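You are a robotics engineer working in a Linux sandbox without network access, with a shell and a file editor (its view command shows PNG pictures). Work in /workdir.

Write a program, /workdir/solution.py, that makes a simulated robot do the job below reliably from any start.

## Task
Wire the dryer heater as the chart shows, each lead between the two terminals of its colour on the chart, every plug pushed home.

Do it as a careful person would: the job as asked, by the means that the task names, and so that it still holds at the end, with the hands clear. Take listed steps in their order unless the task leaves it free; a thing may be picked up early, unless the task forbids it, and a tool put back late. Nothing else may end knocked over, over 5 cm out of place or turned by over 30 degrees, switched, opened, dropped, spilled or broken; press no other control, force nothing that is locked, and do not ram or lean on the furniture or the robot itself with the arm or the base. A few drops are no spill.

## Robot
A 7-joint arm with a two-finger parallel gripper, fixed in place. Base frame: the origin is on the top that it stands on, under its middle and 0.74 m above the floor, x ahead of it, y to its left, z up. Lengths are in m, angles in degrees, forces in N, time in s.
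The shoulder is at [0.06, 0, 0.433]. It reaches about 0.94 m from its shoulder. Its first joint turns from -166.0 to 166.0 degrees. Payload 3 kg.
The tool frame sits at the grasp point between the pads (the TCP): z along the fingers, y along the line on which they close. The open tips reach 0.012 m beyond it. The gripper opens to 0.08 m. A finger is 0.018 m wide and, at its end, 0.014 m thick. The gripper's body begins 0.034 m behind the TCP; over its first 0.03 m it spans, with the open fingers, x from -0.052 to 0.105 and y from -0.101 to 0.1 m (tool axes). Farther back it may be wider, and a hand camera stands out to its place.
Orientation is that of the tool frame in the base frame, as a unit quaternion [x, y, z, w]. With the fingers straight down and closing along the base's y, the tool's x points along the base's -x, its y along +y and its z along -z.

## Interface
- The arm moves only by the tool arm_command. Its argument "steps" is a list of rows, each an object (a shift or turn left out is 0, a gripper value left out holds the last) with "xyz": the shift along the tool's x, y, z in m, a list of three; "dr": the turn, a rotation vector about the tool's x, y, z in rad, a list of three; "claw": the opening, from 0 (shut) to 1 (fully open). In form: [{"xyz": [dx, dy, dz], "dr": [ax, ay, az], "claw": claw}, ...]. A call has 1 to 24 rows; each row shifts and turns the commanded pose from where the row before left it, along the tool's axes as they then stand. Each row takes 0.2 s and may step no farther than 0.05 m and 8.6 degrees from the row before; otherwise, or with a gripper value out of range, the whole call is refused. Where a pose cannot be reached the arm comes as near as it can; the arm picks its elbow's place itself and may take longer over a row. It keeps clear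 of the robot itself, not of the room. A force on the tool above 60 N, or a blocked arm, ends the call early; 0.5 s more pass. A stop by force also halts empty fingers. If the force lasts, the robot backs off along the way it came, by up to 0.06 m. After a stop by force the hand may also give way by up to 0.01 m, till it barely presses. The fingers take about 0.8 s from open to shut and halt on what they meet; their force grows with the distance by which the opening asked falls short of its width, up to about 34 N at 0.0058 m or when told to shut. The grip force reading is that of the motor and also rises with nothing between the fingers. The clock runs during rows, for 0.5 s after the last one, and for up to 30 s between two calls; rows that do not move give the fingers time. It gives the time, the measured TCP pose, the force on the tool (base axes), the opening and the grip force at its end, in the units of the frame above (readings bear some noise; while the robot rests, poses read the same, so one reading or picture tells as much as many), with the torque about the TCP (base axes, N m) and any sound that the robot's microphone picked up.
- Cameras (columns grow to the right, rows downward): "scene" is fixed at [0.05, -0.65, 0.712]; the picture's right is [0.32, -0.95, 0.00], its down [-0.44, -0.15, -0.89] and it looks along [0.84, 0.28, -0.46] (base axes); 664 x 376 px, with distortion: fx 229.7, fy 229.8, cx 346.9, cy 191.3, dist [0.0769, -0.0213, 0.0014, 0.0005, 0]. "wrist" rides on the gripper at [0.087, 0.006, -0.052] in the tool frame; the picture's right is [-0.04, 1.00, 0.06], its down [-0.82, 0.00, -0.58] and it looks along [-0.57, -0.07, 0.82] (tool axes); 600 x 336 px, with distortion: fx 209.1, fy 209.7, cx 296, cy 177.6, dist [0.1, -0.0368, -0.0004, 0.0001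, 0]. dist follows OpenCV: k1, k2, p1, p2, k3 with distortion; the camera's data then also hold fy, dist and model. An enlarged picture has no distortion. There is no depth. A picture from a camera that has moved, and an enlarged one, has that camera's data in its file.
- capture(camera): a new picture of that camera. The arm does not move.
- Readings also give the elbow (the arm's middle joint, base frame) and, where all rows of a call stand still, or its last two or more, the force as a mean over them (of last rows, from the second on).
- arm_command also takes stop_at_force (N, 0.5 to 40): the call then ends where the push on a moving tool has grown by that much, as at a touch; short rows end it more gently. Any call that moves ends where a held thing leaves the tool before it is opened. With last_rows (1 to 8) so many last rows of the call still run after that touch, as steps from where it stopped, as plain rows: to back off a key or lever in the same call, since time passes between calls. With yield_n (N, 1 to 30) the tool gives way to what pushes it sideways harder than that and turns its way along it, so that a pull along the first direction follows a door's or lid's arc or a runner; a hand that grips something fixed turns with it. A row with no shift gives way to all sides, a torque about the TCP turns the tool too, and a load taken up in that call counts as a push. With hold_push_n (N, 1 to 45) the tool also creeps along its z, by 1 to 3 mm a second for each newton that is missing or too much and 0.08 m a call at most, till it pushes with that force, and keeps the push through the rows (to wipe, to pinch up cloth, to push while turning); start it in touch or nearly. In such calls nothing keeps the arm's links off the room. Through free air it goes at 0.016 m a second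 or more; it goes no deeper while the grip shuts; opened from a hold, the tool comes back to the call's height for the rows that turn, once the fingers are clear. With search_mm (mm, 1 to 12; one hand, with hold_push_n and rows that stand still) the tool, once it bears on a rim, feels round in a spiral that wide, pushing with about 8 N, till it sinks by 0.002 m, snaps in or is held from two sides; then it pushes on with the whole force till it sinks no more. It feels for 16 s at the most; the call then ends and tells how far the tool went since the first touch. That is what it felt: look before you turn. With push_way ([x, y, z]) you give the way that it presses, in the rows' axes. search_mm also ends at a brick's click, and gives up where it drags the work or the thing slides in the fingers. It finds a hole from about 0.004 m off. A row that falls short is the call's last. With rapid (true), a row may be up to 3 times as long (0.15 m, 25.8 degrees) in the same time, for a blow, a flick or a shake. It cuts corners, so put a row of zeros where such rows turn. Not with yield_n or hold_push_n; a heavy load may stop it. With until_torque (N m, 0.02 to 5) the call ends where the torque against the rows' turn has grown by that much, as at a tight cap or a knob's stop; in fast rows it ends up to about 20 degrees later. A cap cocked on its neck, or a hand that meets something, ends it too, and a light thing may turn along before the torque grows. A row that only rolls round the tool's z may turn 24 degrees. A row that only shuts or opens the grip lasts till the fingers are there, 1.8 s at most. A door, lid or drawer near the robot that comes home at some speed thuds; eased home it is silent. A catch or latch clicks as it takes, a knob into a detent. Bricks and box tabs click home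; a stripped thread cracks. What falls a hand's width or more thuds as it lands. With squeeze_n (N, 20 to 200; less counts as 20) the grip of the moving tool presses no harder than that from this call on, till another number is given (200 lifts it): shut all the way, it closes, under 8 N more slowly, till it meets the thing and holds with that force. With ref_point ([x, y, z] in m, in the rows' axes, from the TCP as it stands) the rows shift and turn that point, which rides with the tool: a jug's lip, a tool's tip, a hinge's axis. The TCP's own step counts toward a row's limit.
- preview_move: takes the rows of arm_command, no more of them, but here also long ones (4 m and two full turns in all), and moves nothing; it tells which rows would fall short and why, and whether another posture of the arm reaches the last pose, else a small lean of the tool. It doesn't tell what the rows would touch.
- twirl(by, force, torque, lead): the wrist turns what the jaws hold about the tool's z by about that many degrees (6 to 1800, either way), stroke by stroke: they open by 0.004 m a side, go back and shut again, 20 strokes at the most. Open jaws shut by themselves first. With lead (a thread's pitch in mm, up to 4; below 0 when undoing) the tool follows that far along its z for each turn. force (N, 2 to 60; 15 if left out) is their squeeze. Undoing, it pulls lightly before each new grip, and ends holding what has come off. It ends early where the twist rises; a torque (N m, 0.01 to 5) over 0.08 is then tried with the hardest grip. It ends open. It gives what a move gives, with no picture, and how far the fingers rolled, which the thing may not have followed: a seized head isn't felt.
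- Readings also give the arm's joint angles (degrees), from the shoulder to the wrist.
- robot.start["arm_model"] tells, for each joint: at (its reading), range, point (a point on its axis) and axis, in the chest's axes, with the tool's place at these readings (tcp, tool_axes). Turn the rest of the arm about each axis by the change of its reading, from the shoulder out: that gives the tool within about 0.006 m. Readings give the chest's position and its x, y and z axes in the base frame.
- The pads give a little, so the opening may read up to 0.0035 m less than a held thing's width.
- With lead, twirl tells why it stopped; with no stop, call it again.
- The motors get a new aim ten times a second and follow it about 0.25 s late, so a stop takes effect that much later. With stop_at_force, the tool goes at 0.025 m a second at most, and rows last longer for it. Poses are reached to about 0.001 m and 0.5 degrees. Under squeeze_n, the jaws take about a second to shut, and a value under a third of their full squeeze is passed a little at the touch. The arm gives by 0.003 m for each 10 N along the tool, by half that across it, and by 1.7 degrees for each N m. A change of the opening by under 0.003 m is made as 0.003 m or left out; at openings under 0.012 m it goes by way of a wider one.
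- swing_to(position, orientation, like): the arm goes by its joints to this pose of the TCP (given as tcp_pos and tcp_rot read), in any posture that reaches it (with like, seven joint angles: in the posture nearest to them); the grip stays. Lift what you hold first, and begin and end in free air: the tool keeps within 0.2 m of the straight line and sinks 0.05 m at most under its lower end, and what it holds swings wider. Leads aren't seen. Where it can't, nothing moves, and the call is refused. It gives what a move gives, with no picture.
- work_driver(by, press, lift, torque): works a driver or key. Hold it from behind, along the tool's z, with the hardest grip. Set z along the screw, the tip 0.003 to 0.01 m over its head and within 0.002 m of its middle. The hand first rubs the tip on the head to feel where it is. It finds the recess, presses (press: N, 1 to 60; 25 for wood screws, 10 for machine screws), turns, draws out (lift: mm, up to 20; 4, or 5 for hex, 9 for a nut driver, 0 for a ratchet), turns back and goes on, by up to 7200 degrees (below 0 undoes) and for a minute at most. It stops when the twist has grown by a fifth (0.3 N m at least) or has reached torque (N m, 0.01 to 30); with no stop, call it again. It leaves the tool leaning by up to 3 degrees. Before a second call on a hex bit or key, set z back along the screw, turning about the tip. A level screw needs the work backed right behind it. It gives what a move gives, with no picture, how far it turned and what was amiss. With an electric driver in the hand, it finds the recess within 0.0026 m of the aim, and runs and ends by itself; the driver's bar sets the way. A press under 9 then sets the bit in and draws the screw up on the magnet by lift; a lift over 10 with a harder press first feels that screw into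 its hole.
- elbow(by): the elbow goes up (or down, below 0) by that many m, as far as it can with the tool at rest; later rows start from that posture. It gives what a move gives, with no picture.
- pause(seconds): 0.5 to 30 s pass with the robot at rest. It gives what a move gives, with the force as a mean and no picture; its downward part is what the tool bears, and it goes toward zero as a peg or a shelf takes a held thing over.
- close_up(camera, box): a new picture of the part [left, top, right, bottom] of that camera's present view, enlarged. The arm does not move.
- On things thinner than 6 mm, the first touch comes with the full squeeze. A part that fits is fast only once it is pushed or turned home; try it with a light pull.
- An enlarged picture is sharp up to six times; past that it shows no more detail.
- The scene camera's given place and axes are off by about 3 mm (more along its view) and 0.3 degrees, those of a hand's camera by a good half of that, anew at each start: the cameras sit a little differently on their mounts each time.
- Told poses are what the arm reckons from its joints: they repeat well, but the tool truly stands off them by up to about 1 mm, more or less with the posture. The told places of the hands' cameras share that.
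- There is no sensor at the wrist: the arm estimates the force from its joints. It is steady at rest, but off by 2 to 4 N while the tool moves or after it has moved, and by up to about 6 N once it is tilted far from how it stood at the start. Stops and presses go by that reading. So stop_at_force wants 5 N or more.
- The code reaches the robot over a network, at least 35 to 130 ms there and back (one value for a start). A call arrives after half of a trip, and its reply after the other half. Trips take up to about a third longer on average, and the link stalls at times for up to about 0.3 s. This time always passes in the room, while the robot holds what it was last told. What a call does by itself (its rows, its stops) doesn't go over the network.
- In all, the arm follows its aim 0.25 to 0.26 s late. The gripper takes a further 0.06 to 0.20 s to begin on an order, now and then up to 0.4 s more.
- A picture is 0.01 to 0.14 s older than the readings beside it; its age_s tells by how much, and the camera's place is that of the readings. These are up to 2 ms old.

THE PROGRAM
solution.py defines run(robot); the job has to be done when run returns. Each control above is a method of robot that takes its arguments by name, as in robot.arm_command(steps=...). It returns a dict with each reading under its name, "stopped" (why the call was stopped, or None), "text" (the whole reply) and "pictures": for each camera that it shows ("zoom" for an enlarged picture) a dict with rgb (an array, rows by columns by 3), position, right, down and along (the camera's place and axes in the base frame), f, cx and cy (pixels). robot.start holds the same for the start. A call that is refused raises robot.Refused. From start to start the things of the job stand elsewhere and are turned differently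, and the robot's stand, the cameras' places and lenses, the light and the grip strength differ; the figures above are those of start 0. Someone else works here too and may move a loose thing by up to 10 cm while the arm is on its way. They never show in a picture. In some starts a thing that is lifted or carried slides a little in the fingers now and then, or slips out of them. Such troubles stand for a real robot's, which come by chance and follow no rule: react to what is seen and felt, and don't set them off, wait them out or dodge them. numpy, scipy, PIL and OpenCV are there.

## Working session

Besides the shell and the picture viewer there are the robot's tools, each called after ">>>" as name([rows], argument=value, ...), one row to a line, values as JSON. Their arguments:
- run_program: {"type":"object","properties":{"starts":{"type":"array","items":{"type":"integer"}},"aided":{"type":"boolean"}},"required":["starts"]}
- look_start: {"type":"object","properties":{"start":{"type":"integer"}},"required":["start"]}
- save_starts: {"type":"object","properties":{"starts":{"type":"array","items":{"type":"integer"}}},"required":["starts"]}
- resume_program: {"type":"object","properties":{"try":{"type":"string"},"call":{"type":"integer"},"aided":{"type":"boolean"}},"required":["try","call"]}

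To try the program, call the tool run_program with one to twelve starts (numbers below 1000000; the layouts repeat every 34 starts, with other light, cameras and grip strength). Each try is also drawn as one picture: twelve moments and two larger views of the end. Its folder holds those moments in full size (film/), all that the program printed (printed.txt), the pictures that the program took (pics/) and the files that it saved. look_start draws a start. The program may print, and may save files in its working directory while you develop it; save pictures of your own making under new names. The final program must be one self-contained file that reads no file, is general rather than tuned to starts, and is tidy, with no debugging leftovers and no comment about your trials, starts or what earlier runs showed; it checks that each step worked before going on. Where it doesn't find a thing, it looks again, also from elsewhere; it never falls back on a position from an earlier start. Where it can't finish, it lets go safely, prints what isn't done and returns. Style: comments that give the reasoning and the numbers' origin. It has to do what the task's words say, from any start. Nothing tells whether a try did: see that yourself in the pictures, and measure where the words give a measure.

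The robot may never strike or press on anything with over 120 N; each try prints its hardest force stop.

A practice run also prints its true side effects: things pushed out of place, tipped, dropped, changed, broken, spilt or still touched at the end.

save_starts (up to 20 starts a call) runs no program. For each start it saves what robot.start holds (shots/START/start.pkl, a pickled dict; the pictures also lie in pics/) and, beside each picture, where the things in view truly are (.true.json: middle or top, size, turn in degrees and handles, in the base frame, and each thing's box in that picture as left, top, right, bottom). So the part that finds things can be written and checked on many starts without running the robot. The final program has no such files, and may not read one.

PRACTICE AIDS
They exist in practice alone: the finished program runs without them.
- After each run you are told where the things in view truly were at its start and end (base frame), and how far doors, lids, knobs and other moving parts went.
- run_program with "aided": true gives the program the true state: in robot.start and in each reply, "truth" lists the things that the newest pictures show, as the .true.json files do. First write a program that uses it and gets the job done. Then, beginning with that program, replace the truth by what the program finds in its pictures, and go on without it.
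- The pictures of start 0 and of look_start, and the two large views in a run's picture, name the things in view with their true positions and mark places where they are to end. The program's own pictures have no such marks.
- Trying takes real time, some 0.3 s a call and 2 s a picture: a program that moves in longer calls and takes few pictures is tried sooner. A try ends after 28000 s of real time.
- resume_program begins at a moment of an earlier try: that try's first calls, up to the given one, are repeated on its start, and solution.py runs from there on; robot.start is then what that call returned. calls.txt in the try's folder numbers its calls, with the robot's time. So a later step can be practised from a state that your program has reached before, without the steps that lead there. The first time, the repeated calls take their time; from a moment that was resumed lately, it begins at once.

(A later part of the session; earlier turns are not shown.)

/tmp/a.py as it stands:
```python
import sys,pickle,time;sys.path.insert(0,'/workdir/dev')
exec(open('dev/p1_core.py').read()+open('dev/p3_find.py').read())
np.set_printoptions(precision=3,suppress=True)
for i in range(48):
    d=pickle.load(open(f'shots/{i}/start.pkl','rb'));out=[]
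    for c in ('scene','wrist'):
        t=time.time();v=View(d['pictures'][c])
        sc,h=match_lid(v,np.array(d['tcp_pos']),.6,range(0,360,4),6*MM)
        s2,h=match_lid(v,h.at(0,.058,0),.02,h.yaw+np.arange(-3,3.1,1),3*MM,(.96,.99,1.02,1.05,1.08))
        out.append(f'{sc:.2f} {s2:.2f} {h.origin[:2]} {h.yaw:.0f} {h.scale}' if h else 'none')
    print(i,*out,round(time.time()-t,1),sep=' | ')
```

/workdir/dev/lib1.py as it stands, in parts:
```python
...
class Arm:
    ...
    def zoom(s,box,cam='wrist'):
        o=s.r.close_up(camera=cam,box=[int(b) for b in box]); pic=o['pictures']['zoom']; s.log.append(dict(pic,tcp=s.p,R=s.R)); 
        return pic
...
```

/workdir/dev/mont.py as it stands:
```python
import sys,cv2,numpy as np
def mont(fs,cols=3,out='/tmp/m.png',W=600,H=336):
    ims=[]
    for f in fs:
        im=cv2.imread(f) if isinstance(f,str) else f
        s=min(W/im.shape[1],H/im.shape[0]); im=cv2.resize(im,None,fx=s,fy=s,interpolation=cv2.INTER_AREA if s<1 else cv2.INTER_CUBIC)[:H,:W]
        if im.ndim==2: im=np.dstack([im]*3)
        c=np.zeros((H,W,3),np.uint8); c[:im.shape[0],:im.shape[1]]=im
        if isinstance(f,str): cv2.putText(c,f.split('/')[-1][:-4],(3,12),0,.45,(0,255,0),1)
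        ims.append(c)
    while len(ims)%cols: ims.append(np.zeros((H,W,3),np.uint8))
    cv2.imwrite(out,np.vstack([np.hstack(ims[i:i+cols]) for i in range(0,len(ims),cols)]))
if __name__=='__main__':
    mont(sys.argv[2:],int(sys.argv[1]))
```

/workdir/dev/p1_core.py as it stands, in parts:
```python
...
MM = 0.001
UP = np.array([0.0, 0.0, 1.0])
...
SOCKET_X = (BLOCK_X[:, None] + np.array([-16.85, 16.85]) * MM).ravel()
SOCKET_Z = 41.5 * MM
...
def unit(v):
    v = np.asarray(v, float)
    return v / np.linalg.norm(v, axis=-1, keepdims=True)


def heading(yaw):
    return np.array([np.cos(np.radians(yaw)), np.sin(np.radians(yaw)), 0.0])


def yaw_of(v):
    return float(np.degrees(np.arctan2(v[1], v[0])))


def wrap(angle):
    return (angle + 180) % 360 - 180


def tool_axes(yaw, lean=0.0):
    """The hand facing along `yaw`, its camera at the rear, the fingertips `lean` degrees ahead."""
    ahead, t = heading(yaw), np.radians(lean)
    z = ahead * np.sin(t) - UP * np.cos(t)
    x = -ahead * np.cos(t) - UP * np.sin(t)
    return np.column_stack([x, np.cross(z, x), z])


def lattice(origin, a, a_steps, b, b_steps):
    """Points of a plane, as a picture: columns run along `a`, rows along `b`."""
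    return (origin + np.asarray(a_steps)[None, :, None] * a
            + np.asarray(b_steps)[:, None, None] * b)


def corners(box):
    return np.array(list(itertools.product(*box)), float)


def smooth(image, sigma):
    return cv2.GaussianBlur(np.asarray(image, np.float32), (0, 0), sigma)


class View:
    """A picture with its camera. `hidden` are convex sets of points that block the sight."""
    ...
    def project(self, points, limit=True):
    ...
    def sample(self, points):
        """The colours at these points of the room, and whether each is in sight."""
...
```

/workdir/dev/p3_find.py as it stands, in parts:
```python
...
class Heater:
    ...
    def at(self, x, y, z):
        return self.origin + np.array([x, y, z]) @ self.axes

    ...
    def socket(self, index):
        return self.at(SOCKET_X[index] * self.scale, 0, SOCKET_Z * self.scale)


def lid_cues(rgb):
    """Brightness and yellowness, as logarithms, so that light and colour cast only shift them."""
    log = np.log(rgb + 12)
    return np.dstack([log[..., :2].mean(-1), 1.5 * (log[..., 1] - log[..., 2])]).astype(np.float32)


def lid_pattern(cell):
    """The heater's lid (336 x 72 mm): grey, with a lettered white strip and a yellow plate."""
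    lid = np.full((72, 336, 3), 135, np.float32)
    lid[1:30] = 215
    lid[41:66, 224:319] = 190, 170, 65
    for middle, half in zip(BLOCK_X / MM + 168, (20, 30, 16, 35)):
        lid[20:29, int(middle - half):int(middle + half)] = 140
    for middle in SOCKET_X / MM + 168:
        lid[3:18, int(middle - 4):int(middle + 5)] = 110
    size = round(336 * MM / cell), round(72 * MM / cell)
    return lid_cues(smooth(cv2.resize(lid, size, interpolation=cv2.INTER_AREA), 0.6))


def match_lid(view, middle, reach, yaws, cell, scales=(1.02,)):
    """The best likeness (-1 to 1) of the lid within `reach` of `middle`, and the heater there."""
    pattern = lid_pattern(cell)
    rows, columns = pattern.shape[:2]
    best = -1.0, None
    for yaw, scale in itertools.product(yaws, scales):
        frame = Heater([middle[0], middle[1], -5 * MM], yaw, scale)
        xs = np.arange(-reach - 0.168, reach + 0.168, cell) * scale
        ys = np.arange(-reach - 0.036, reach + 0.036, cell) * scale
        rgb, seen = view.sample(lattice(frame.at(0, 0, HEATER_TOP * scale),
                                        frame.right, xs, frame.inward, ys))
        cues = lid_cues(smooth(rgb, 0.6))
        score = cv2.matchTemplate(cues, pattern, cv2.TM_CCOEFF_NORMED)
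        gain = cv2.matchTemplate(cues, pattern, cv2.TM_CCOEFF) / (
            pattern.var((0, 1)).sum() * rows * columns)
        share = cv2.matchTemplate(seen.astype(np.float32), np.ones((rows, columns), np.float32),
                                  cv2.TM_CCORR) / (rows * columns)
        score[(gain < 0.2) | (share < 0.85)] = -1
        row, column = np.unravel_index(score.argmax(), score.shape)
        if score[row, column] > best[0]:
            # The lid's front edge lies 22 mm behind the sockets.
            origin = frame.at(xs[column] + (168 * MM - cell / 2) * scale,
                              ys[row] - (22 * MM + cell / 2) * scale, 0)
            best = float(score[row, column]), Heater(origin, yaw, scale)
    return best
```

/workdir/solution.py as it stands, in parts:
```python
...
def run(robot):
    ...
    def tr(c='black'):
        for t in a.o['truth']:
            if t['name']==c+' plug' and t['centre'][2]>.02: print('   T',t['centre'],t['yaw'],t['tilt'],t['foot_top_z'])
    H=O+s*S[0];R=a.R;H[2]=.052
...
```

```bash
cd /workdir; cat > dev/p2_arm.py <<'E'

# ---------------------------------------------------------------- the arm

FULL_OPENING = 0.08
FINGER_TIP = 11.0 * MM       # how far the fingers reach beyond the TCP, by touch
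PAD_HALF = 9 * MM            # half a finger's width
FINGER_THICK = 14 * MM
SHOULDER = np.array([0.06, 0.0, 0.433])


def finger_shapes(opening):
    """Each finger's tip and its slanting shank as corner points in tool axes, with some margin."""
    shapes = []
    for side in (-1, 1):
        tip = corners([(-11, 11), (-1.5, 16), (-9, 14)])
        root = corners([(-13, 13), (12, 29), (-38, -24)])
        shank = np.vstack([corners([(-12, 12), (5, 18), (-5,)]), root])
        shapes += [(part * MM + [0, opening / 2, 0]) * [1, side, 1] for part in (tip, shank)]
    return shapes


class Arm:
    """Moves in the base frame, and pictures from the hand's camera."""

    def __init__(self, robot):
        self.robot = robot
        self.heard = ""
        self.note(robot.start)
        camera = robot.start["pictures"]["wrist"]
        self.lens = camera
        self.camera_place = self.axes.T @ (camera["position"] - self.place)
        self.camera_axes = np.array([camera[k] for k in ("right", "down", "along")]) @ self.axes
        self.camera_error = np.zeros(3)

    def note(self, reply):
        self.place = np.array(reply["tcp_pos"], float)
        self.axes = Rotation.from_quat(reply["tcp_rot"]).as_matrix()
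        self.force = np.array(reply["force"], float)
        self.opening = reply["grip_width"]
        self.joints = np.array(reply["joint angles"], float)
        self.stopped = reply["stopped"]
        self.heard += str(reply.get("heard", ""))

    def command(self, rows, **options):
        """Runs the rows; False if they were stopped."""
        for first in range(0, len(rows), 24):
            self.note(self.robot.arm_command(steps=rows[first:first + 24], **options))
            if self.stopped:
                return False
        return True

    @staticmethod
    def path(start, start_axes, goal, goal_axes, step):
        """Rows along a straight line. The hand turns the way round that its last joint allows."""
        def split(place, axes):
            # That joint's range is centred 45 degrees to the left of the arm's own direction.
            arm = yaw_of(place - SHOULDER) + 45
            yaw = arm + wrap(yaw_of(axes[:, 1]) - 90 - arm)
            return yaw, Rotation.from_matrix(tool_axes(yaw).T @ axes)

        (yaw0, lean0), (yaw1, lean1) = split(start, start_axes), split(goal, goal_axes)
        change = (lean0.inv() * lean1).as_rotvec()
        turn = abs(yaw1 - yaw0) + np.degrees(np.linalg.norm(change))
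        count = int(max(np.linalg.norm(goal - start) / step, turn / 8)) + 1
        rows, before = [], start_axes
        for part in np.arange(1, count + 1) / count:
            lean = lean0 * Rotation.from_rotvec(change * part)
            axes = tool_axes(yaw0 + (yaw1 - yaw0) * part) @ lean.as_matrix()
            rows.append({"xyz": (before.T @ (goal - start) / count).tolist(),
                         "dr": Rotation.from_matrix(before.T @ axes).as_rotvec().tolist()})
            before = axes
        return rows

    def move(self, goal, axes=None, step=0.04, **options):
        axes = self.axes if axes is None else axes
        return self.command(self.path(self.place, self.axes, goal, axes, step), **options)

    def shift(self, by, step=0.04, **options):
        return self.move(self.place + by, None, step, **options)

    def reaches(self, poses):
        """Whether the arm could go through these (place, axes) from where it stands."""
        rows, last = [], (self.place, self.axes)
        for pose in poses:
            rows += self.path(*last, *pose, step=0.04)
            last = pose
        return "would fall short" not in self.robot.preview_move(steps=rows)

    def grip(self, opening):
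        self.command([{"claw": float(np.clip(opening / FULL_OPENING, 0, 1))}, {}])

    def settle(self):
        """The arm creeps for a moment after a move, and a picture is older than its pose."""
        self.note(self.robot.pause(seconds=0.5))

    def looking_pose(self, target, yaw, dip, distance):
        """The tool pose that puts the camera `distance` from `target`, looking down by `dip`."""
        along = self.camera_axes[2]
        axes = tool_axes(yaw, 90 - dip - np.degrees(np.arctan2(-along[0], along[2])))
        sight = heading(yaw) * np.cos(np.radians(dip)) - UP * np.sin(np.radians(dip))
        return target - sight * distance - axes @ self.camera_place, axes

    def as_view(self, picture):
        body = corners([(-0.02, 0.022), (-0.105, 0.105), (-0.06, -0.033)])
        hidden = [self.place + shape @ self.axes.T for shape in finger_shapes(self.opening) + [body]]
        return View(picture, self.axes @ self.camera_error, hidden)

    def picture(self):
        return self.as_view(self.robot.capture(camera="wrist")["pictures"]["wrist"])

    def close_up(self, points):
        """An enlarged picture of the part of the view that holds these points."""
        right, down, along = self.camera_axes @ self.axes.T
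        whole = View(dict(self.lens, position=self.place + self.axes @ self.camera_place,
                          right=right, down=down, along=along), self.axes @ self.camera_error)
        pixels = np.clip(whole.project(points), 0, whole.size)
        middle = (pixels.min(0) + pixels.max(0)) / 2
        half = whole.size / 2 * np.clip(max(np.ptp(pixels, axis=0) / whole.size), 1 / 6, 1)
        middle = np.clip(middle, half, whole.size - half)
        box = [int(round(v)) for v in (*(middle - half), *(middle + half))]
        return self.as_view(self.robot.close_up(camera="wrist", box=box)["pictures"]["zoom"])

E
python3 - <<'E'
s=open('dev/p3_find.py').read()
a=s.index('def lid_cues');b=s.index('def lid_pattern')
s=s[:a]+'''def lid_cues(rgb):
    """Brightness and yellowness, as logarithms, so that light and colour cast only shift them."""
    log = np.log(smooth(rgb, 0.6) + 12)
    return log[..., 0] + log[..., 1], log[..., 1] - log[..., 2]


'''+s[b:]
s=s.replace("lid_cues(smooth(cv2.resize(lid, size, interpolation=cv2.INTER_AREA), 0.6))","lid_cues(cv2.resize(lid, size, interpolation=cv2.INTER_AREA))")
s=s.replace("    rows, columns = pattern.shape[:2]\n","    window = np.full(pattern[0].shape, 1 / pattern[0].size, np.float32)\n")
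a=s.index("        cues = lid_cues(smooth");b=s.index("        row, column = np.unr")
s=s[:a]+'''        score = sum(cv2.matchTemplate(cue, wanted, cv2.TM_CCOEFF_NORMED)
                    for cue, wanted in zip(lid_cues(rgb), pattern)) / 2
        score[cv2.matchTemplate(seen.astype(np.float32), window, cv2.TM_CCORR) < 0.8] = -1
'''+s[b:]
s+='''
def ring_score(grey, cell):
    """High where a dark hole (radius 1.7 mm) lies within a brighter metal ring (2.3 mm)."""
    steps = np.arange(-round(3 * MM / cell), round(3 * MM / cell) + 1) * cell
    radius = np.hypot(steps, steps[:, None])
    quarter = (np.arctan2(steps[:, None], steps) // (np.pi / 2)) % 4
    log = np.log(grey + 15)

    def mean(where):
        return cv2.filter2D(log, -1, where.astype(np.float32) / where.sum())

    ring = (radius > 1.9 * MM) & (radius < 2.7 * MM)
    return np.min([mean(ring & (quarter == q)) for q in range(4)], 0) - mean(radius < 1.3 * MM)


def find_ring(view, heater, expected, reach):
    """The middle of the socket near `expected`, in the plane of the blocks' faces, or None."""
    cell = 0.25 * MM
    steps = np.arange(-reach - 3 * MM, reach + 3 * MM, cell)
    points = lattice(expected, heater.right, steps, UP, steps)
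    rgb, seen = view.sample(points)
    score = ring_score(rgb.mean(-1), cell) * ndimage.minimum_filter(seen, 21, mode="constant")
    peak = np.unravel_index(score.argmax(), score.shape)
    if score[peak] < 0.2:
        return None
    # The true middle is the point about which the picture is most nearly round.
    angles = np.radians(np.arange(0, 360, 15))[:, None]
    spokes = (np.arange(0.4, 3.5, 0.3)[:, None, None] * MM
              * (np.cos(angles) * heater.right + np.sin(angles) * UP))
    plane = np.array([heater.right, UP]) * MM

    def unevenness(offset):
        grey = view.sample(points[peak] + offset @ plane + spokes)[0].mean(-1)
        return grey.var(1).mean() / (grey.var() + 1e-6)

    fit = minimize(unevenness, [0, 0], method="Nelder-Mead", options={
        "initial_simplex": [[0, 0], [0.3, 0], [0, 0.3]], "xatol": 0.02, "fatol": 0.01})
    return points[peak] + fit.x @ plane if fit.fun < 0.4 else None


def find_rings(view, heater):
    """The sockets of a roughly known heater in one picture: {index: point on its line of sight}."""
    cell = 0.5 * MM
    xs, zs = np.arange(-0.19, 0.19, cell), np.arange(-0.035, 0.035, cell)
    middle = heater.at(0, 0, SOCKET_Z * heater.scale)
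    rgb, seen = view.sample(lattice(middle, heater.right, xs, UP, zs))
    score = np.clip(ring_score(rgb.mean(-1), cell), 0, 0.5) * seen
    score = cv2.dilate(score, np.ones((7, 7), np.uint8))
    best, found = 0, None
    for scale, slope in itertools.product(np.arange(0.9, 1.16, 0.01), np.arange(-0.05, 0.051, 0.01)):
        # The row as a whole is sought within 22 mm (44 cells), so that no letter passes for a hole.
        x, z = SOCKET_X * scale, SOCKET_X * slope
        cells = zip(np.searchsorted(zs, z), np.searchsorted(xs, x))
        total = sum(score[r - 44:r + 45, c - 44:c + 45] for r, c in cells)
        if total.max() > best:
            best = total.max()
            row, column = np.argwhere(total == best).mean(0)
            found = x + (column - 44) * cell, z + (row - 44) * cell
    rings = {index: find_ring(view, heater, middle + x * heater.right + z * UP, 4 * MM)
             for index, (x, z) in enumerate(zip(*found))} if found else {}
    return {index: ring for index, ring in rings.items() if ring is not None}

'''
open('dev/p3_find.py','w').write(s)
E
cat > dev/rec.py <<'E'


# ---- development recorder
import pickle as _pickle, traceback as _tb, time as _time
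np.set_printoptions(precision=4, suppress=True, linewidth=200)
_LOG = []; _TXT = []
def dbg(*a): _TXT.append(' '.join(str(x) for x in a))
def keep(name, v): _LOG.append({'call': 'keep', 'name': name, 'value': v})
class _Rec:
    def __init__(s, r): s.r = r; s.start = r.start; s.Refused = r.Refused; s.n = 0; _LOG.append({'call': 'start', 'n': 0, 'reply': dict(r.start)})
    def __getattr__(s, name):
        def f(**k):
            s.n += 1
            o = getattr(s.r, name)(**k)
            _LOG.append({'call': name, 'n': s.n, 'args': k, 'reply': dict(o)})
            if 'tcp_pos' in o and name != 'pause':
                dbg(f'   #{s.n}', name[:5], len(k.get('steps', [])), o['time'], o['tcp_pos'], o['force'], o['grip_width'], [int(j) for j in o['joint angles']], o.get('heard', ''), (o['stopped'] or '')[:90])
            elif name != 'pause': dbg(f'   #{s.n}', name, o['text'][:150] if name == 'preview_move' else '')
            return o
        return f
_run = run
def run(robot):
    t = _time.time()
    try: _run(_Rec(robot))
    except Exception: print(_tb.format_exc()[-900:])
    print('real', round(_time.time() - t), 'cpu', round(_time.process_time()))
    for e in _LOG:
        if 'reply' in e:
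            e['reply']['pictures'] = {c: dict(p, rgb=cv2.imencode('.png', p['rgb'])[1]) for c, p in e['reply'].get('pictures', {}).items()}
    _pickle.dump(_LOG, open('log.pkl', 'wb')); open('dbg.txt', 'w').write('\n'.join(_TXT) + '\n')
E
cat > dev/x1.py <<'E'
def run(robot):
    arm=Arm(robot)
    cands=[match_lid(v,arm.place,.6,range(0,360,4),6*MM) for v in (View(robot.start['pictures']['scene']),arm.as_view(robot.start['pictures']['wrist']))]
    az=yaw_of(arm.place-SHOULDER)
    arm.shift(UP*max(0,.36-arm.place[2]))
    if max(c[0] for c in cands)<.8:
        arm.move(*arm.looking_pose(SHOULDER*[1,1,0]+heading(az)*.42,az,85,.46)); arm.settle()
        cands.append(match_lid(arm.picture(),arm.place,.6,range(0,360,4),6*MM))
    print([round(c[0],2) for c in cands])
    h=max(cands,key=lambda c:c[0])[1]; keep('h',(h.origin,h.yaw,h.scale))
    arm.move(*arm.looking_pose(h.at(0,.2,.14),h.yaw,35,.45)); arm.settle()
    keep('chart',0); arm.close_up(h.origin+corners([(-.36,.36),(.2,),(.05,.25)])@h.axes)
    row=h.origin+corners([(-.17,.17),(0,),(.02,.06)])@h.axes
    for x,yaw,dip,dist in [(0,0,40,.25),(-.02,-25,50,.25),(.02,25,50,.25)]:
        arm.move(*arm.looking_pose(h.at(x,0,.04),h.yaw+yaw,dip,dist)); arm.settle()
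        keep('rings',0); v=arm.close_up(row); print(len(find_rings(v,h)),end=' ')
    arm.move(*arm.looking_pose(h.at(0,-.13,0),h.yaw,90,.42)); arm.settle()
    for w in (.08,.012):
        arm.grip(w); keep('fingers',w)
        arm.close_up(arm.place+corners([(-.01,.01),(-w/2-.014,w/2+.014),(-.01,.012)])@arm.axes.T)
    for x in (-.3,0,.3):
        keep('survey',x); arm.close_up(h.origin+corners([(x-.17,x+.17),(-.32,.04),(0,)])@h.axes)
    T=[t for t in robot.capture(camera='wrist')['truth'] if 'plug' in t['name']]
    bad=[]
    for t in T:
        yaw=h.yaw+wrap(2*(t['yaw']+90-h.yaw))/2
        P=np.array(t['centre']);R=tool_axes(yaw);G=P+UP*.12
        rows=[{'xyz':(arm.axes.T@(G-arm.place)).tolist(),'dr':Rotation.from_matrix(arm.axes.T@R).as_rotvec().tolist()},{'xyz':[0,0,.113]}]
        o=robot.preview_move(steps=rows)
        if 'would fall short' in o: print('\n',t['name'],P[:2],round(wrap(yaw-yaw_of(P-SHOULDER))),o['text'][18:200],end='')
E
cat dev/p1_core.py dev/p2_arm.py dev/p3_find.py dev/x1.py dev/rec.py > solution.py; python3 /tmp/a.py | awk '{printf "%s ", $0; if (NR%2==0) print ""}' | sed 's/ \+/ /g' | cut -c1-200 | head -12
```

```text
0 | 0.60 0.55 [ 0.569 -0.209] 267 1.05 | 0.65 0.60 [ 0.622 -0.151] 265 0.96 | 0.7 1 | 0.92 0.91 [ 0.49 -0.013] 81 1.02 | 0.91 0.92 [ 0.483 -0.02 ] 81 1.05 | 0.6 
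2 | 0.92 0.88 [0.203 0.47 ] 150 1.02 | 0.69 0.62 [0.273 0.387] 329 0.96 | 0.6 3 | 0.91 0.93 [0.521 0.11 ] 99 0.99 | 0.86 0.93 [0.514 0.1 ] 99 0.99 | 0.7 
4 | 0.94 0.91 [0.534 0.164] 97 1.02 | 0.55 0.51 [0.61 0.217] 264 0.96 | 0.6 5 | 0.90 0.94 [0.403 0.357] 315 1.05 | 0.61 0.55 [0.049 0.385] 133 0.99 | 0.7 
6 | 0.87 0.87 [0.452 0.14 ] 102 1.02 | 0.92 0.93 [0.457 0.14 ] 102 1.02 | 0.6 7 | 0.91 0.85 [0.279 0.463] 139 1.02 | 0.66 0.61 [0.585 0.029] 62 1.05 | 0.6 
8 | 0.93 0.93 [0.525 0.137] 95 1.02 | 0.93 0.91 [0.522 0.133] 95 1.02 | 0.6 9 | 0.92 0.91 [0.438 0.141] 91 1.02 | 0.64 0.57 [ 0.519 -0.132] 270 1.05 | 0.6 
10 | 0.85 0.91 [ 0.42 -0.267] 51 0.99 | 0.83 0.89 [ 0.422 -0.268] 51 0.99 | 0.6 11 | 0.93 0.92 [ 0.35 -0.368] 31 1.05 | 0.89 0.94 [ 0.349 -0.371] 30 1.08 | 0.6 
12 | 0.90 0.86 [0.207 0.504] 147 1.02 | 0.72 0.81 [0.208 0.5 ] 147 1.02 | 0.6 13 | 0.83 0.90 [0.49 0.247] 97 0.99 | 0.66 0.60 [0.615 0.004] 275 0.99 | 0.7 
14 | 0.88 0.92 [ 0.519 -0.083] 273 1.08 | 0.91 0.94 [ 0.521 -0.084] 272 1.08 | 0.6 15 | 0.91 0.88 [0.387 0.37 ] 124 1.02 | 0.93 0.93 [0.381 0.362] 124 1.02 | 0.7 
16 | 0.93 0.91 [0.286 0.445] 139 1.02 | 0.61 0.56 [ 0.988 -0.036] 68 0.96 | 0.7 17 | 0.94 0.92 [0.286 0.438] 140 1.02 | 0.61 0.57 [0.592 0.675] 115 0.99 | 0.6 
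18 | 0.92 0.92 [0.223 0.472] 147 1.05 | 0.76 0.84 [0.22 0.467] 147 1.05 | 0.7 19 | 0.93 0.94 [ 0.403 -0.245] 52 1.02 | 0.90 0.91 [ 0.402 -0.252] 52 1.02 | 0.7 
20 | 0.90 0.90 [0.506 0.265] 101 0.99 | 0.65 0.60 [0.472 0.117] 281 0.96 | 0.6 21 | 0.89 0.86 [0.49 0.244] 105 1.05 | 0.87 0.86 [0.491 0.251] 105 0.99 | 0.6 
22 | 0.74 0.79 [0.255 0.481] 146 0.99 | 0.87 0.90 [0.253 0.478] 145 0.99 | 0.6 23 | 0.96 0.94 [ 0.432 -0.311] 36 1.02 | 0.87 0.87 [ 0.427 -0.32 ] 37 1.02 | 0.5 
```

>>> run_program(starts=[0,5,9], aided=true)

```text
start 0: the program ran to its end; ended at 27 s after 34 calls; force stops 0; side effects: none; picture: runs/011_start0/film.png
truly, at the start (base frame, m): yellow lead middle [0.259, -0.015, 0.002]; yellow plug middle [0.264, 0.086, 0.005], turned -19.0 degrees; yellow plug middle [0.317, 0.068, 0.005], turned -19.0 degrees; black lead middle [0.474, -0.097, 0.004]; black plug middle [0.427, -0.003, 0.005], turned 16.0 degrees; black plug middle [0.48, 0.0, 0.006], turned 13.0 degrees; red lead middle [0.543, -0.042, 0.002]; red plug middle [0.573, 0.055, 0.005], turned -30.0 degrees; red plug middle [0.619, 0.024, 0.005], turned -33.0 degrees; blue lead middle [0.637, -0.085, 0.002]; blue plug middle [0.673, 0.01, 0.005], turned -36.0 degrees; blue plug middle [0.718, -0.023, 0.005], turned -36.0 degrees
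truly, at the end (base frame, m): yellow lead middle [0.259, -0.015, 0.002]; yellow plug middle [0.264, 0.086, 0.005], turned -19.0 degrees; yellow plug middle [0.317, 0.068, 0.005], turned -19.0 degrees; black lead middle [0.474, -0.097, 0.004]; black plug middle [0.427, -0.003, 0.005], turned 16.0 degrees; black plug middle [0.48, 0.0, 0.006], turned 13.0 degrees; red lead middle [0.543, -0.042, 0.002]; red plug middle [0.573, 0.055, 0.005], turned -30.0 degrees; red plug middle [0.619, 0.024, 0.005], turned -33.0 degrees; blue lead middle [0.637, -0.085, 0.002]; blue plug middle [0.673, 0.01, 0.005], turned -36.0 degrees; blue plug middle [0.718, -0.023, 0.005], turned -36.0 degrees; wiring chart middle [0.435, 0.327, 0.135], turned -7.0 degrees
[0.6, 0.65, 0.88]
8 8 8 
 yellow plug [0.264 0.086] 48 row 1, 2 (row 1: joint 1, 4 at its end (1 is at the shoulder); short by 0.075 m and 9.0 degrees; another posture of the arm reaches the last pose)real 18 cpu 3

start 5: the program ran to its end; ended at 26 s after 31 calls; force stops 0; side effects: none; picture: runs/011_start5/film.png
truly, at the start (base frame, m): yellow lead middle [0.465, 0.598, -0.004]; yellow plug middle [0.554, 0.549, 0.0], turned -135.0 degrees; yellow plug middle [0.515, 0.509, 0.0], turned -135.0 degrees; black lead middle [0.359, 0.549, -0.004]; black plug middle [0.442, 0.488, 0.0], turned -142.0 degrees; black plug middle [0.398, 0.454, 0.0], turned -142.0 degrees; red lead middle [0.245, 0.437, -0.003]; red plug middle [0.344, 0.41, 0.0], turned -120.0 degrees; red plug middle [0.316, 0.362, 0.0], turned -120.0 degrees; blue lead middle [0.185, 0.398, -0.003]; blue plug middle [0.218, 0.304, 0.0], turned -178.0 degrees; blue plug middle [0.162, 0.293, 0.0], turned -178.0 degrees
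truly, at the end (base frame, m): yellow lead middle [0.465, 0.598, -0.004]; yellow plug middle [0.554, 0.549, 0.0], turned -135.0 degrees; yellow plug middle [0.515, 0.509, 0.0], turned -135.0 degrees; black lead middle [0.359, 0.549, -0.004]; black plug middle [0.442, 0.488, 0.0], turned -142.0 degrees; black plug middle [0.398, 0.454, 0.0], turned -142.0 degrees; red lead middle [0.245, 0.437, -0.003]; red plug middle [0.344, 0.41, 0.0], turned -120.0 degrees; red plug middle [0.316, 0.362, 0.0], turned -120.0 degrees; blue lead middle [0.185, 0.398, -0.003]; blue plug middle [0.218, 0.304, 0.0], turned -178.0 degrees; blue plug middle [0.162, 0.293, 0.0], turned -178.0 degrees
[0.9, 0.61]
8 8 8 real 16 cpu 2

start 9: the program ran to its end; ended at 24 s after 31 calls; force stops 0; side effects: none; picture: runs/011_start9/film.png
truly, at the start (base frame, m): yellow lead middle [0.206, -0.025, -0.002]; yellow plug middle [0.167, 0.067, 0.0], turned 7.0 degrees; yellow plug middle [0.217, 0.077, 0.001], turned 7.0 degrees; black lead middle [0.236, -0.013, -0.002]; black plug middle [0.277, 0.085, 0.0], turned -36.0 degrees; black plug middle [0.318, 0.042, 0.0], turned -38.0 degrees; red lead middle [0.54, -0.037, -0.001]; red plug middle [0.495, 0.054, 0.0], turned 6.0 degrees; red plug middle [0.55, 0.06, 0.0], turned 6.0 degrees; blue lead middle [0.537, -0.114, -0.003]; blue plug middle [0.508, -0.016, 0.0], turned 1.0 degrees; blue plug middle [0.564, -0.015, 0.0], turned 1.0 degrees
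truly, at the end (base frame, m): yellow lead middle [0.206, -0.025, -0.002]; yellow plug middle [0.167, 0.067, 0.0], turned 7.0 degrees; yellow plug middle [0.217, 0.077, 0.001], turned 7.0 degrees; black lead middle [0.236, -0.013, -0.002]; black plug middle [0.277, 0.085, 0.0], turned -36.0 degrees; black plug middle [0.318, 0.042, 0.0], turned -38.0 degrees; red lead middle [0.54, -0.037, -0.001]; red plug middle [0.495, 0.054, 0.0], turned 6.0 degrees; red plug middle [0.55, 0.06, 0.0], turned 6.0 degrees; blue lead middle [0.537, -0.114, -0.003]; blue plug middle [0.508, -0.016, 0.0], turned 1.0 degrees; blue plug middle [0.564, -0.015, 0.0], turned 1.0 degrees; wiring chart middle [0.359, 0.399, 0.125], turned 18.0 degrees
[0.92, 0.64]
8 8 8 
 yellow plug [0.167 0.067] 65 row 1, 2 (row 1: the arm would meet the robot's body; short by 0.178 m and 20.0 degrees; no clear posture reaches the last pose from here)
 yellow plug [0.217 0.077] 71 row 1, 2 (row 1: the arm would meet the robot's body; short by 0.125 m and 16.0 degrees; no clear posture reaches the last pose from here; it does with the tool turned by [-4.0, 30.0real 16 cpu 2
```

```bash
cd /workdir; cat > dev/ld.py <<'E'
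import sys,pickle,glob,time,os;sys.path.insert(0,'/workdir/dev')
from mont import mont
exec(compile(''.join(open(f).read() for f in sorted(glob.glob('/workdir/dev/p[0-9]*.py'))),'/workdir/dev/all.py','exec'))
open('/workdir/dev/all.py','w').write(''.join(open(f).read() for f in sorted(glob.glob('/workdir/dev/p[0-9]*.py'))))
np.set_printoptions(precision=2,suppress=True,linewidth=200)
class _R: pass
def load(run):
    """returns log, list of dict(view, tag, n, place, axes, opening, truth)"""
    L=pickle.load(open(f'/workdir/runs/{run}/log.pkl','rb'))
    for e in L:
        if 'reply' in e:
            for p in e['reply']['pictures'].values(): p['rgb']=cv2.imdecode(p['rgb'],1)
    r=_R();r.start=L[0]['reply'];arm=Arm(r);V=[];tag=(None,None);K={}
    for e in L[1:]:
        if e['call']=='keep':
            tag=(e['name'],e['value']);K[e['name']]=e['value']
            if e['name']=='camera_error': arm.camera_error=e['value']
            continue
        o=e['reply']
        if 'tcp_pos' in o: arm.note(o)
        for p in o['pictures'].values():
            V.append(dict(view=arm.as_view(p),pic=p,tag=tag[0],val=tag[1],n=e['n'],place=arm.place,axes=arm.axes,opening=arm.opening,truth=o.get('truth'),K=dict(K),joints=arm.joints,where=e.get('where')))
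    return L,V
def bgr(v): return np.clip(v.rgb if hasattr(v,'rgb') else v,0,255).astype(np.uint8)[...,::-1].copy()
E
cat > /tmp/a.py <<'E'
exec(open('/workdir/dev/ld.py').read())
ims=[]
for r in ['011_start0','011_start5','011_start9']:
    L,V=load(r);V=[v for v in V if v['tag']]
    for i in (0,4,5,6 if r[-1]=='9' else 7):
        v=V[i]['view'];im=bgr(v);cv2.drawContours(im,cv2.findContours(1-v.clear,0,1)[0],-1,(0,255,0));ims.append(im)
mont(ims,4,W=480,H=270)
E
python3 /tmp/a.py
```

```text
(no output)
```

View /tmp/m.png

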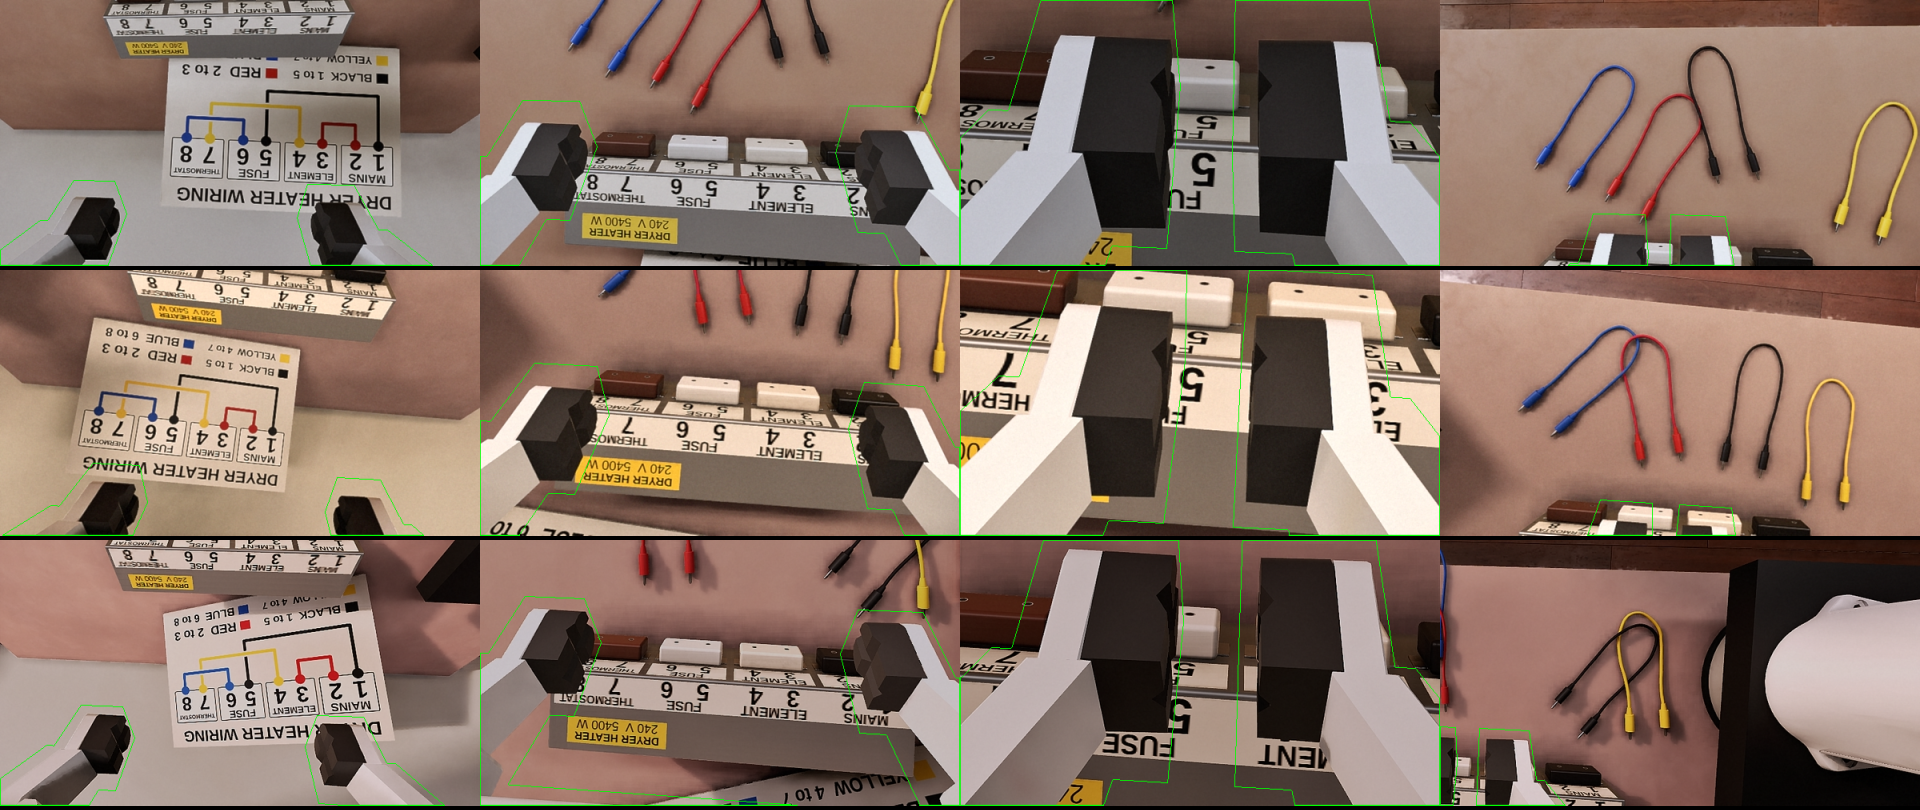

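```bash
cd /workdir; cat > dev/t_fing.py <<'E'
exec(open('/workdir/dev/ld.py').read())
def edgefit(F,kind):
    def score(p,gap):
        a,t,dy=p;tot=0
        for f in F:
            for side in(-1,1):
                u=np.linspace(-1,1,12);y=side*(f['opening']/2/MM+t)+dy
                P=np.stack([a+0*u,y+0*u,2.5+3*u],-1) if kind==1 else np.stack([5*u,y+0*u,a+0*u],-1)
                W=lambda Q:f['view'].sample(f['place']+(Q*MM)@f['axes'].T)[0].mean(-1)
                tot+=np.mean([np.sqrt(W(P+[0,side*g,0]))-np.sqrt(W(P-[0,side*g,0])) for g in gap])
        return -tot
    a0,t0=(9,9.3) if kind==1 else (-7,7.5)
    best=min(((score((a0+da,t0,dy),(.3,.6,.9)),(a0+da,t0,dy)) for da in np.arange(-5,5.1,1) for dy in np.arange(-4,4.1,.5)))
    r=minimize(score,best[1],args=((.1,.2,.3,.4),),method='Nelder-Mead',options={'initial_simplex':np.array(best[1])+np.vstack([np.zeros(3),np.eye(3)*.4])})
    return r.x,r.fun
def ba(V,h,delta):
    obs=[(v,k,p) for v in V if v['tag']=='rings' for k,p in find_rings(v['view'],h).items()]
    def res(x):
        hh=Heater(h.origin+x[:3]*MM,h.yaw+x[3],x[4]);d=(x[5:8] if delta is None else delta)*MM
        return np.concatenate([np.cross(hh.socket(k)-v['view'].place-v['axes']@d,unit(p-v['view'].place))/MM for v,k,p in obs]+[x[5:]/20])
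    r=least_squares(res,[0,0,0,0,1,0,0,0]);x=r.x
    return Heater(h.origin+x[:3]*MM,h.yaw+x[3],x[4]),x[5:],np.sqrt(np.mean(r.fun**2)*3),len(obs)
A=[]
for r in sys.argv[1:]:
    L,V=load(r.split('/')[-1]);F=[v for v in V if v['tag']=='fingers']
    e1,s1=edgefit(F,1);e3,s3=edgefit(F,3);h=Heater(*F[0]['K']['h'])
    d=np.array([9-e1[0],-(e1[2]+e3[2])/2,-7-e3[0]])
    h1,d1,r1,n=ba(V,h,None);h2,_,r2,_=ba(V,h,d)
    T=[t for t in V[-1]['truth'] if 'plug' in t['name']]
    print(r.split('start')[-1],e1,e3,'d',d,'ba',d1,n,round(r1,2),round(r2,2),h2.origin/MM,round(h2.yaw,1),round(h2.scale,3),np.median([t['foot_top_z'][0] for t in T]),T[0]['size'][2])
    A.append(np.r_[e1,e3,d1])
print(np.mean(A,0),np.std(A,0))
E
python3 dev/t_fing.py runs/011*; cat > /tmp/a.py <<'E'
exec(open('/workdir/dev/ld.py').read())
ims=[]
def ortho(v,z):
    im=bgr(v.sample(lattice(UP*z,np.array([1,0,0.]),np.arange(-.3,.3,.001),np.array([0,1,0.]),np.arange(.3,-.3,-.001)))[0])
    for i in range(0,600,50):
        for j in range(0,600,50): cv2.circle(im,(i,j),2 if (i,j)!=(300,300) else 5,(0,255,0),-1)
    return im
L,V=load('011_start9');ims.append(ortho(V[-1]['view'],.1))
for i in (3,24): ims.append(ortho(View(pickle.load(open(f'shots/{i}/start.pkl','rb'))['pictures']['scene']),.1))
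mont(ims,3,W=450,H=450)
E
python3 /tmp/a.py
```

```text
0 [9.71 9.49 1.49] [-8.44  8.08  1.48] d [-0.71 -1.49  1.44] ba [ 2.4  -1.31  3.2 ] 24 0.15 0.26 [531.79  93.2    1.44] 87.1 1.003 0.0 0.047
5 [ 8.18  9.36 -0.08] [-7.07  8.   -0.11] d [0.82 0.1  0.07] ba [0.96 0.04 1.18] 24 0.12 0.14 [411.23 358.77  -5.3 ] 314.7 1.07 -0.006500000000000001 0.05
9 [9.27 9.43 1.02] [-4.34  8.09  0.94] d [-0.27 -0.98 -2.66] ba [ 0.32 -0.52 -3.12] 24 0.16 0.21 [438.91 136.92  -5.62] 91.0 1.05 -0.006 0.049
[ 9.05  9.43  0.81 -6.62  8.06  0.77  1.23 -0.6   0.42] [0.64 0.05 0.66 1.7  0.04 0.66 0.87 0.55 2.64]
```

View /tmp/m.png

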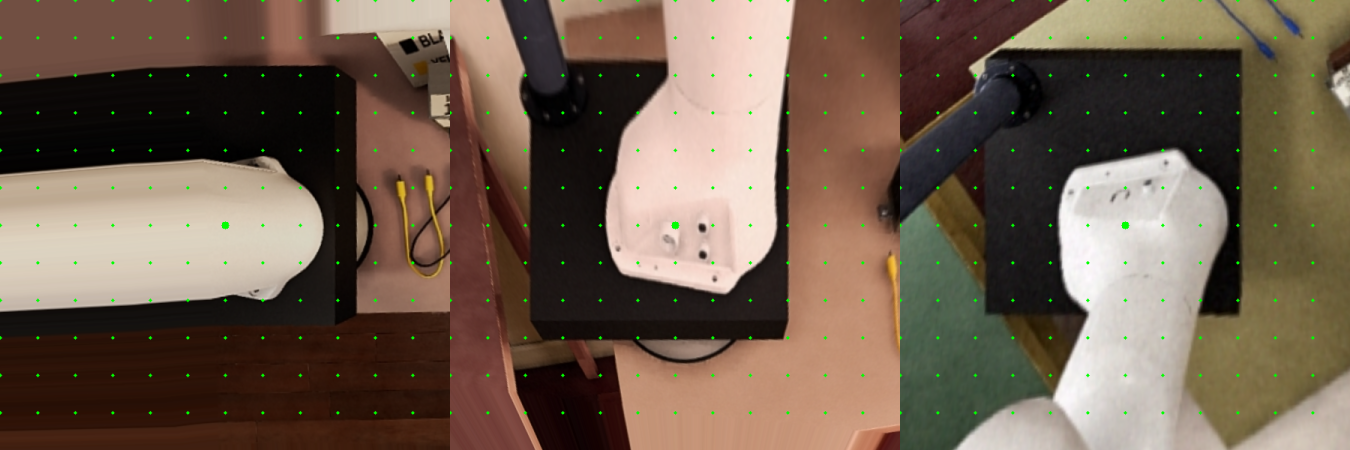

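```bash
cd /workdir; cat > dev/x2.py <<'E'
def run(robot):
    arm=Arm(robot); h=Heater([.5296,.0958,0],87.1,1.003)
    def swing(p,R,like):
        try: arm.note(robot.swing_to(position=list(map(float,p)),orientation=Rotation.from_matrix(R).as_quat().tolist(),like=[float(v) for v in like])); print('swing',arm.joints,(arm.place-p)/MM)
        except robot.Refused as e: print('refused',e)
    def shot(c='yellow'):
        o=robot.close_up(camera='scene',box=[60,216,340,376])
        print([(t['centre'],t['yaw'],t['tilt']) for t in o['truth'] if t['name']==c+' plug'])
    P=np.array([.264,.086,.0055])-heading(71)*.003;R=tool_axes(71,0);az=yaw_of(P-SHOULDER);rel=71-az
    arm.move(np.array([.4,-.05,.3]),R)
    for j5 in (0,-45,-150,-90):
        swing(P+UP*.2+heading(az)*.08,R,[az,20,0,150,j5,20,-rel-j5])
        print(j5,[robot.preview_move(steps=[{'xyz':(R.T@(P+heading(az)*e+UP*.12-arm.place)).tolist()},{'xyz':[0,0,.113]}])['text'][:110] for e in (0,-.03)])
    arm.grip(.022);arm.move(P+UP*.12,R);arm.move(P+UP*.02,R);arm.move(P,R,step=.003,stop_at_force=6);print(arm.place,arm.joints)
    arm.shift(UP*.0005);arm.grip(0);print(arm.opening)
    arm.shift(UP*.08);shot()
    arm.move(np.array([.33,0,.2]),R,step=.02);shot()
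    arm.move(np.array([.35,0,.36]),R,step=.02);shot();arm.note(robot.pause(seconds=3));shot()
    arm.move(np.array([.35,0,.26]),R,step=.01);shot()
    arm.move(np.array([.45,0.04,.12]),tool_axes(87),step=.01);shot()
    arm.move(h.socket(3)-h.inward*.04+UP*.007,step=.01);shot()
    arm.move(h.socket(6)-h.inward*.04+UP*.007,step=.01);shot()
    arm.move(h.socket(6)-h.inward*.08-UP*.02,step=.01);arm.grip(.02);arm.shift(UP*.1)
    arm.move(*arm.looking_pose(h.at(0,-.11,0),h.yaw,90,.42)); arm.settle()
    arm.close_up(h.origin+corners([(-.3,.3),(-.28,.02),(0,)])@h.axes)
E
cat dev/p1_core.py dev/p2_arm.py dev/p3_find.py dev/x2.py dev/rec.py > solution.py
```

```text
(no output)
```

>>> run_program(starts=[0], aided=true)

```text
start 0: the program ran to its end; ended at 60 s after 43 calls; force stops 0; side effects: none; picture: runs/012_start0/film.png
truly, at the start (base frame, m): yellow lead middle [0.259, -0.015, 0.002]; yellow plug middle [0.264, 0.086, 0.005], turned -19.0 degrees; yellow plug middle [0.317, 0.068, 0.005], turned -19.0 degrees; black lead middle [0.474, -0.097, 0.004]; black plug middle [0.427, -0.003, 0.005], turned 16.0 degrees; black plug middle [0.48, 0.0, 0.006], turned 13.0 degrees; red lead middle [0.543, -0.042, 0.002]; red plug middle [0.573, 0.055, 0.005], turned -30.0 degrees; red plug middle [0.619, 0.024, 0.005], turned -33.0 degrees; blue lead middle [0.637, -0.085, 0.002]; blue plug middle [0.673, 0.01, 0.005], turned -36.0 degrees; blue plug middle [0.718, -0.023, 0.005], turned -36.0 degrees
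truly, at the end (base frame, m): yellow lead middle [0.259, -0.015, 0.002]; yellow plug middle [0.264, 0.086, 0.005], turned -19.0 degrees; yellow plug middle [0.317, 0.068, 0.005], turned -19.0 degrees; black lead middle [0.474, -0.097, 0.004]; black plug middle [0.427, -0.003, 0.005], turned 16.0 degrees; black plug middle [0.48, 0.0, 0.006], turned 13.0 degrees; red lead middle [0.543, -0.044, 0.002]; red plug middle [0.573, 0.055, 0.005], turned -31.0 degrees; red plug middle [0.616, 0.022, 0.005], turned -31.0 degrees; blue lead middle [0.637, -0.085, 0.002]; blue plug middle [0.673, 0.01, 0.005], turned -36.0 degrees; blue plug middle [0.718, -0.023, 0.005], turned -36.0 degrees; wiring chart middle [0.435, 0.327, 0.135], turned -7.0 degrees
swing [ 39.5 -10.6 -21.7 173.8 -14.4  16.5 -39.1] [-0.3532  0.3121 -0.1   ]
0 ["would fall short: row 1, 2 (row 1: the arm would meet the robot's body; short by 0.087 m and 0.0 degrees; anot", "would fall short: row 1, 2 (row 1: the arm would meet the robot's body; short by 0.112 m and 0.0 degrees; no c"]
swing [ 46.8 -11.2 -30.8 173.5 -20.3  17.1 -35.4] [0.0468 0.3121 0.4   ]
-45 ["would fall short: row 1, 2 (row 1: the arm would meet the robot's body; short by 0.087 m and 0.0 degrees; anot", "would fall short: row 1, 2 (row 1: the arm would meet the robot's body; short by 0.114 m and 0.0 degrees; no c"]
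swing [  65.8   17.2  -51.5  144.6 -150.3  -27.6   97.7] [-0.0532 -0.4879  0.3   ]
-150 ['every row is in reach', "would fall short: row 2 (row 2: the arm would meet the robot's body; short by 0.058 m and 0.0 degrees; no clea"]
swing [ 72.5 -16.8 -63.5 171.4 -43.4  22.1 -19.7] [0.2468 0.0121 0.1   ]
-90 ["would fall short: row 1, 2 (row 1: the arm would meet the robot's body; short by 0.087 m and 0.0 degrees; anot", "would fall short: row 1, 2 (row 1: the arm would meet the robot's body; short by 0.114 m and 0.0 degrees; no c"]
[0.32   0.1068 0.1863] [ 75.9 -11.9 -68.6 173.7 -46.3  15.4 -17.9]
0.0
[([0.264, 0.086, 0.005], -19.0, 90), ([0.317, 0.068, 0.005], -19.0, 90)]
[([0.264, 0.086, 0.005], -19.0, 90), ([0.317, 0.068, 0.005], -19.0, 90)]
[([0.264, 0.086, 0.005], -19.0, 90), ([0.317, 0.068, 0.005], -19.0, 90)]
[([0.264, 0.086, 0.005], -19.0, 90), ([0.317, 0.068, 0.005], -19.0, 90)]
[([0.264, 0.086, 0.005], -19.0, 90), ([0.317, 0.068, 0.005], -19.0, 90)]
[([0.264, 0.086, 0.005], -19.0, 90), ([0.317, 0.068, 0.005], -19.0, 90)]
[([0.264, 0.086, 0.005], -19.0, 90), ([0.317, 0.068, 0.005], -19.0, 90)]
[([0.264, 0.086, 0.005], -19.0, 90), ([0.317, 0.068, 0.005], -19.0, 90)]
real 31 cpu 1
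```

```bash
cd /workdir/runs/012_start0/pics; python3 -c "
import sys,glob;sys.path.insert(0,'/workdir/dev')
from mont import mont
mont(sorted(glob.glob('*zoom.png')),3,W=500,H=283)"
```

```text
(no output)
```

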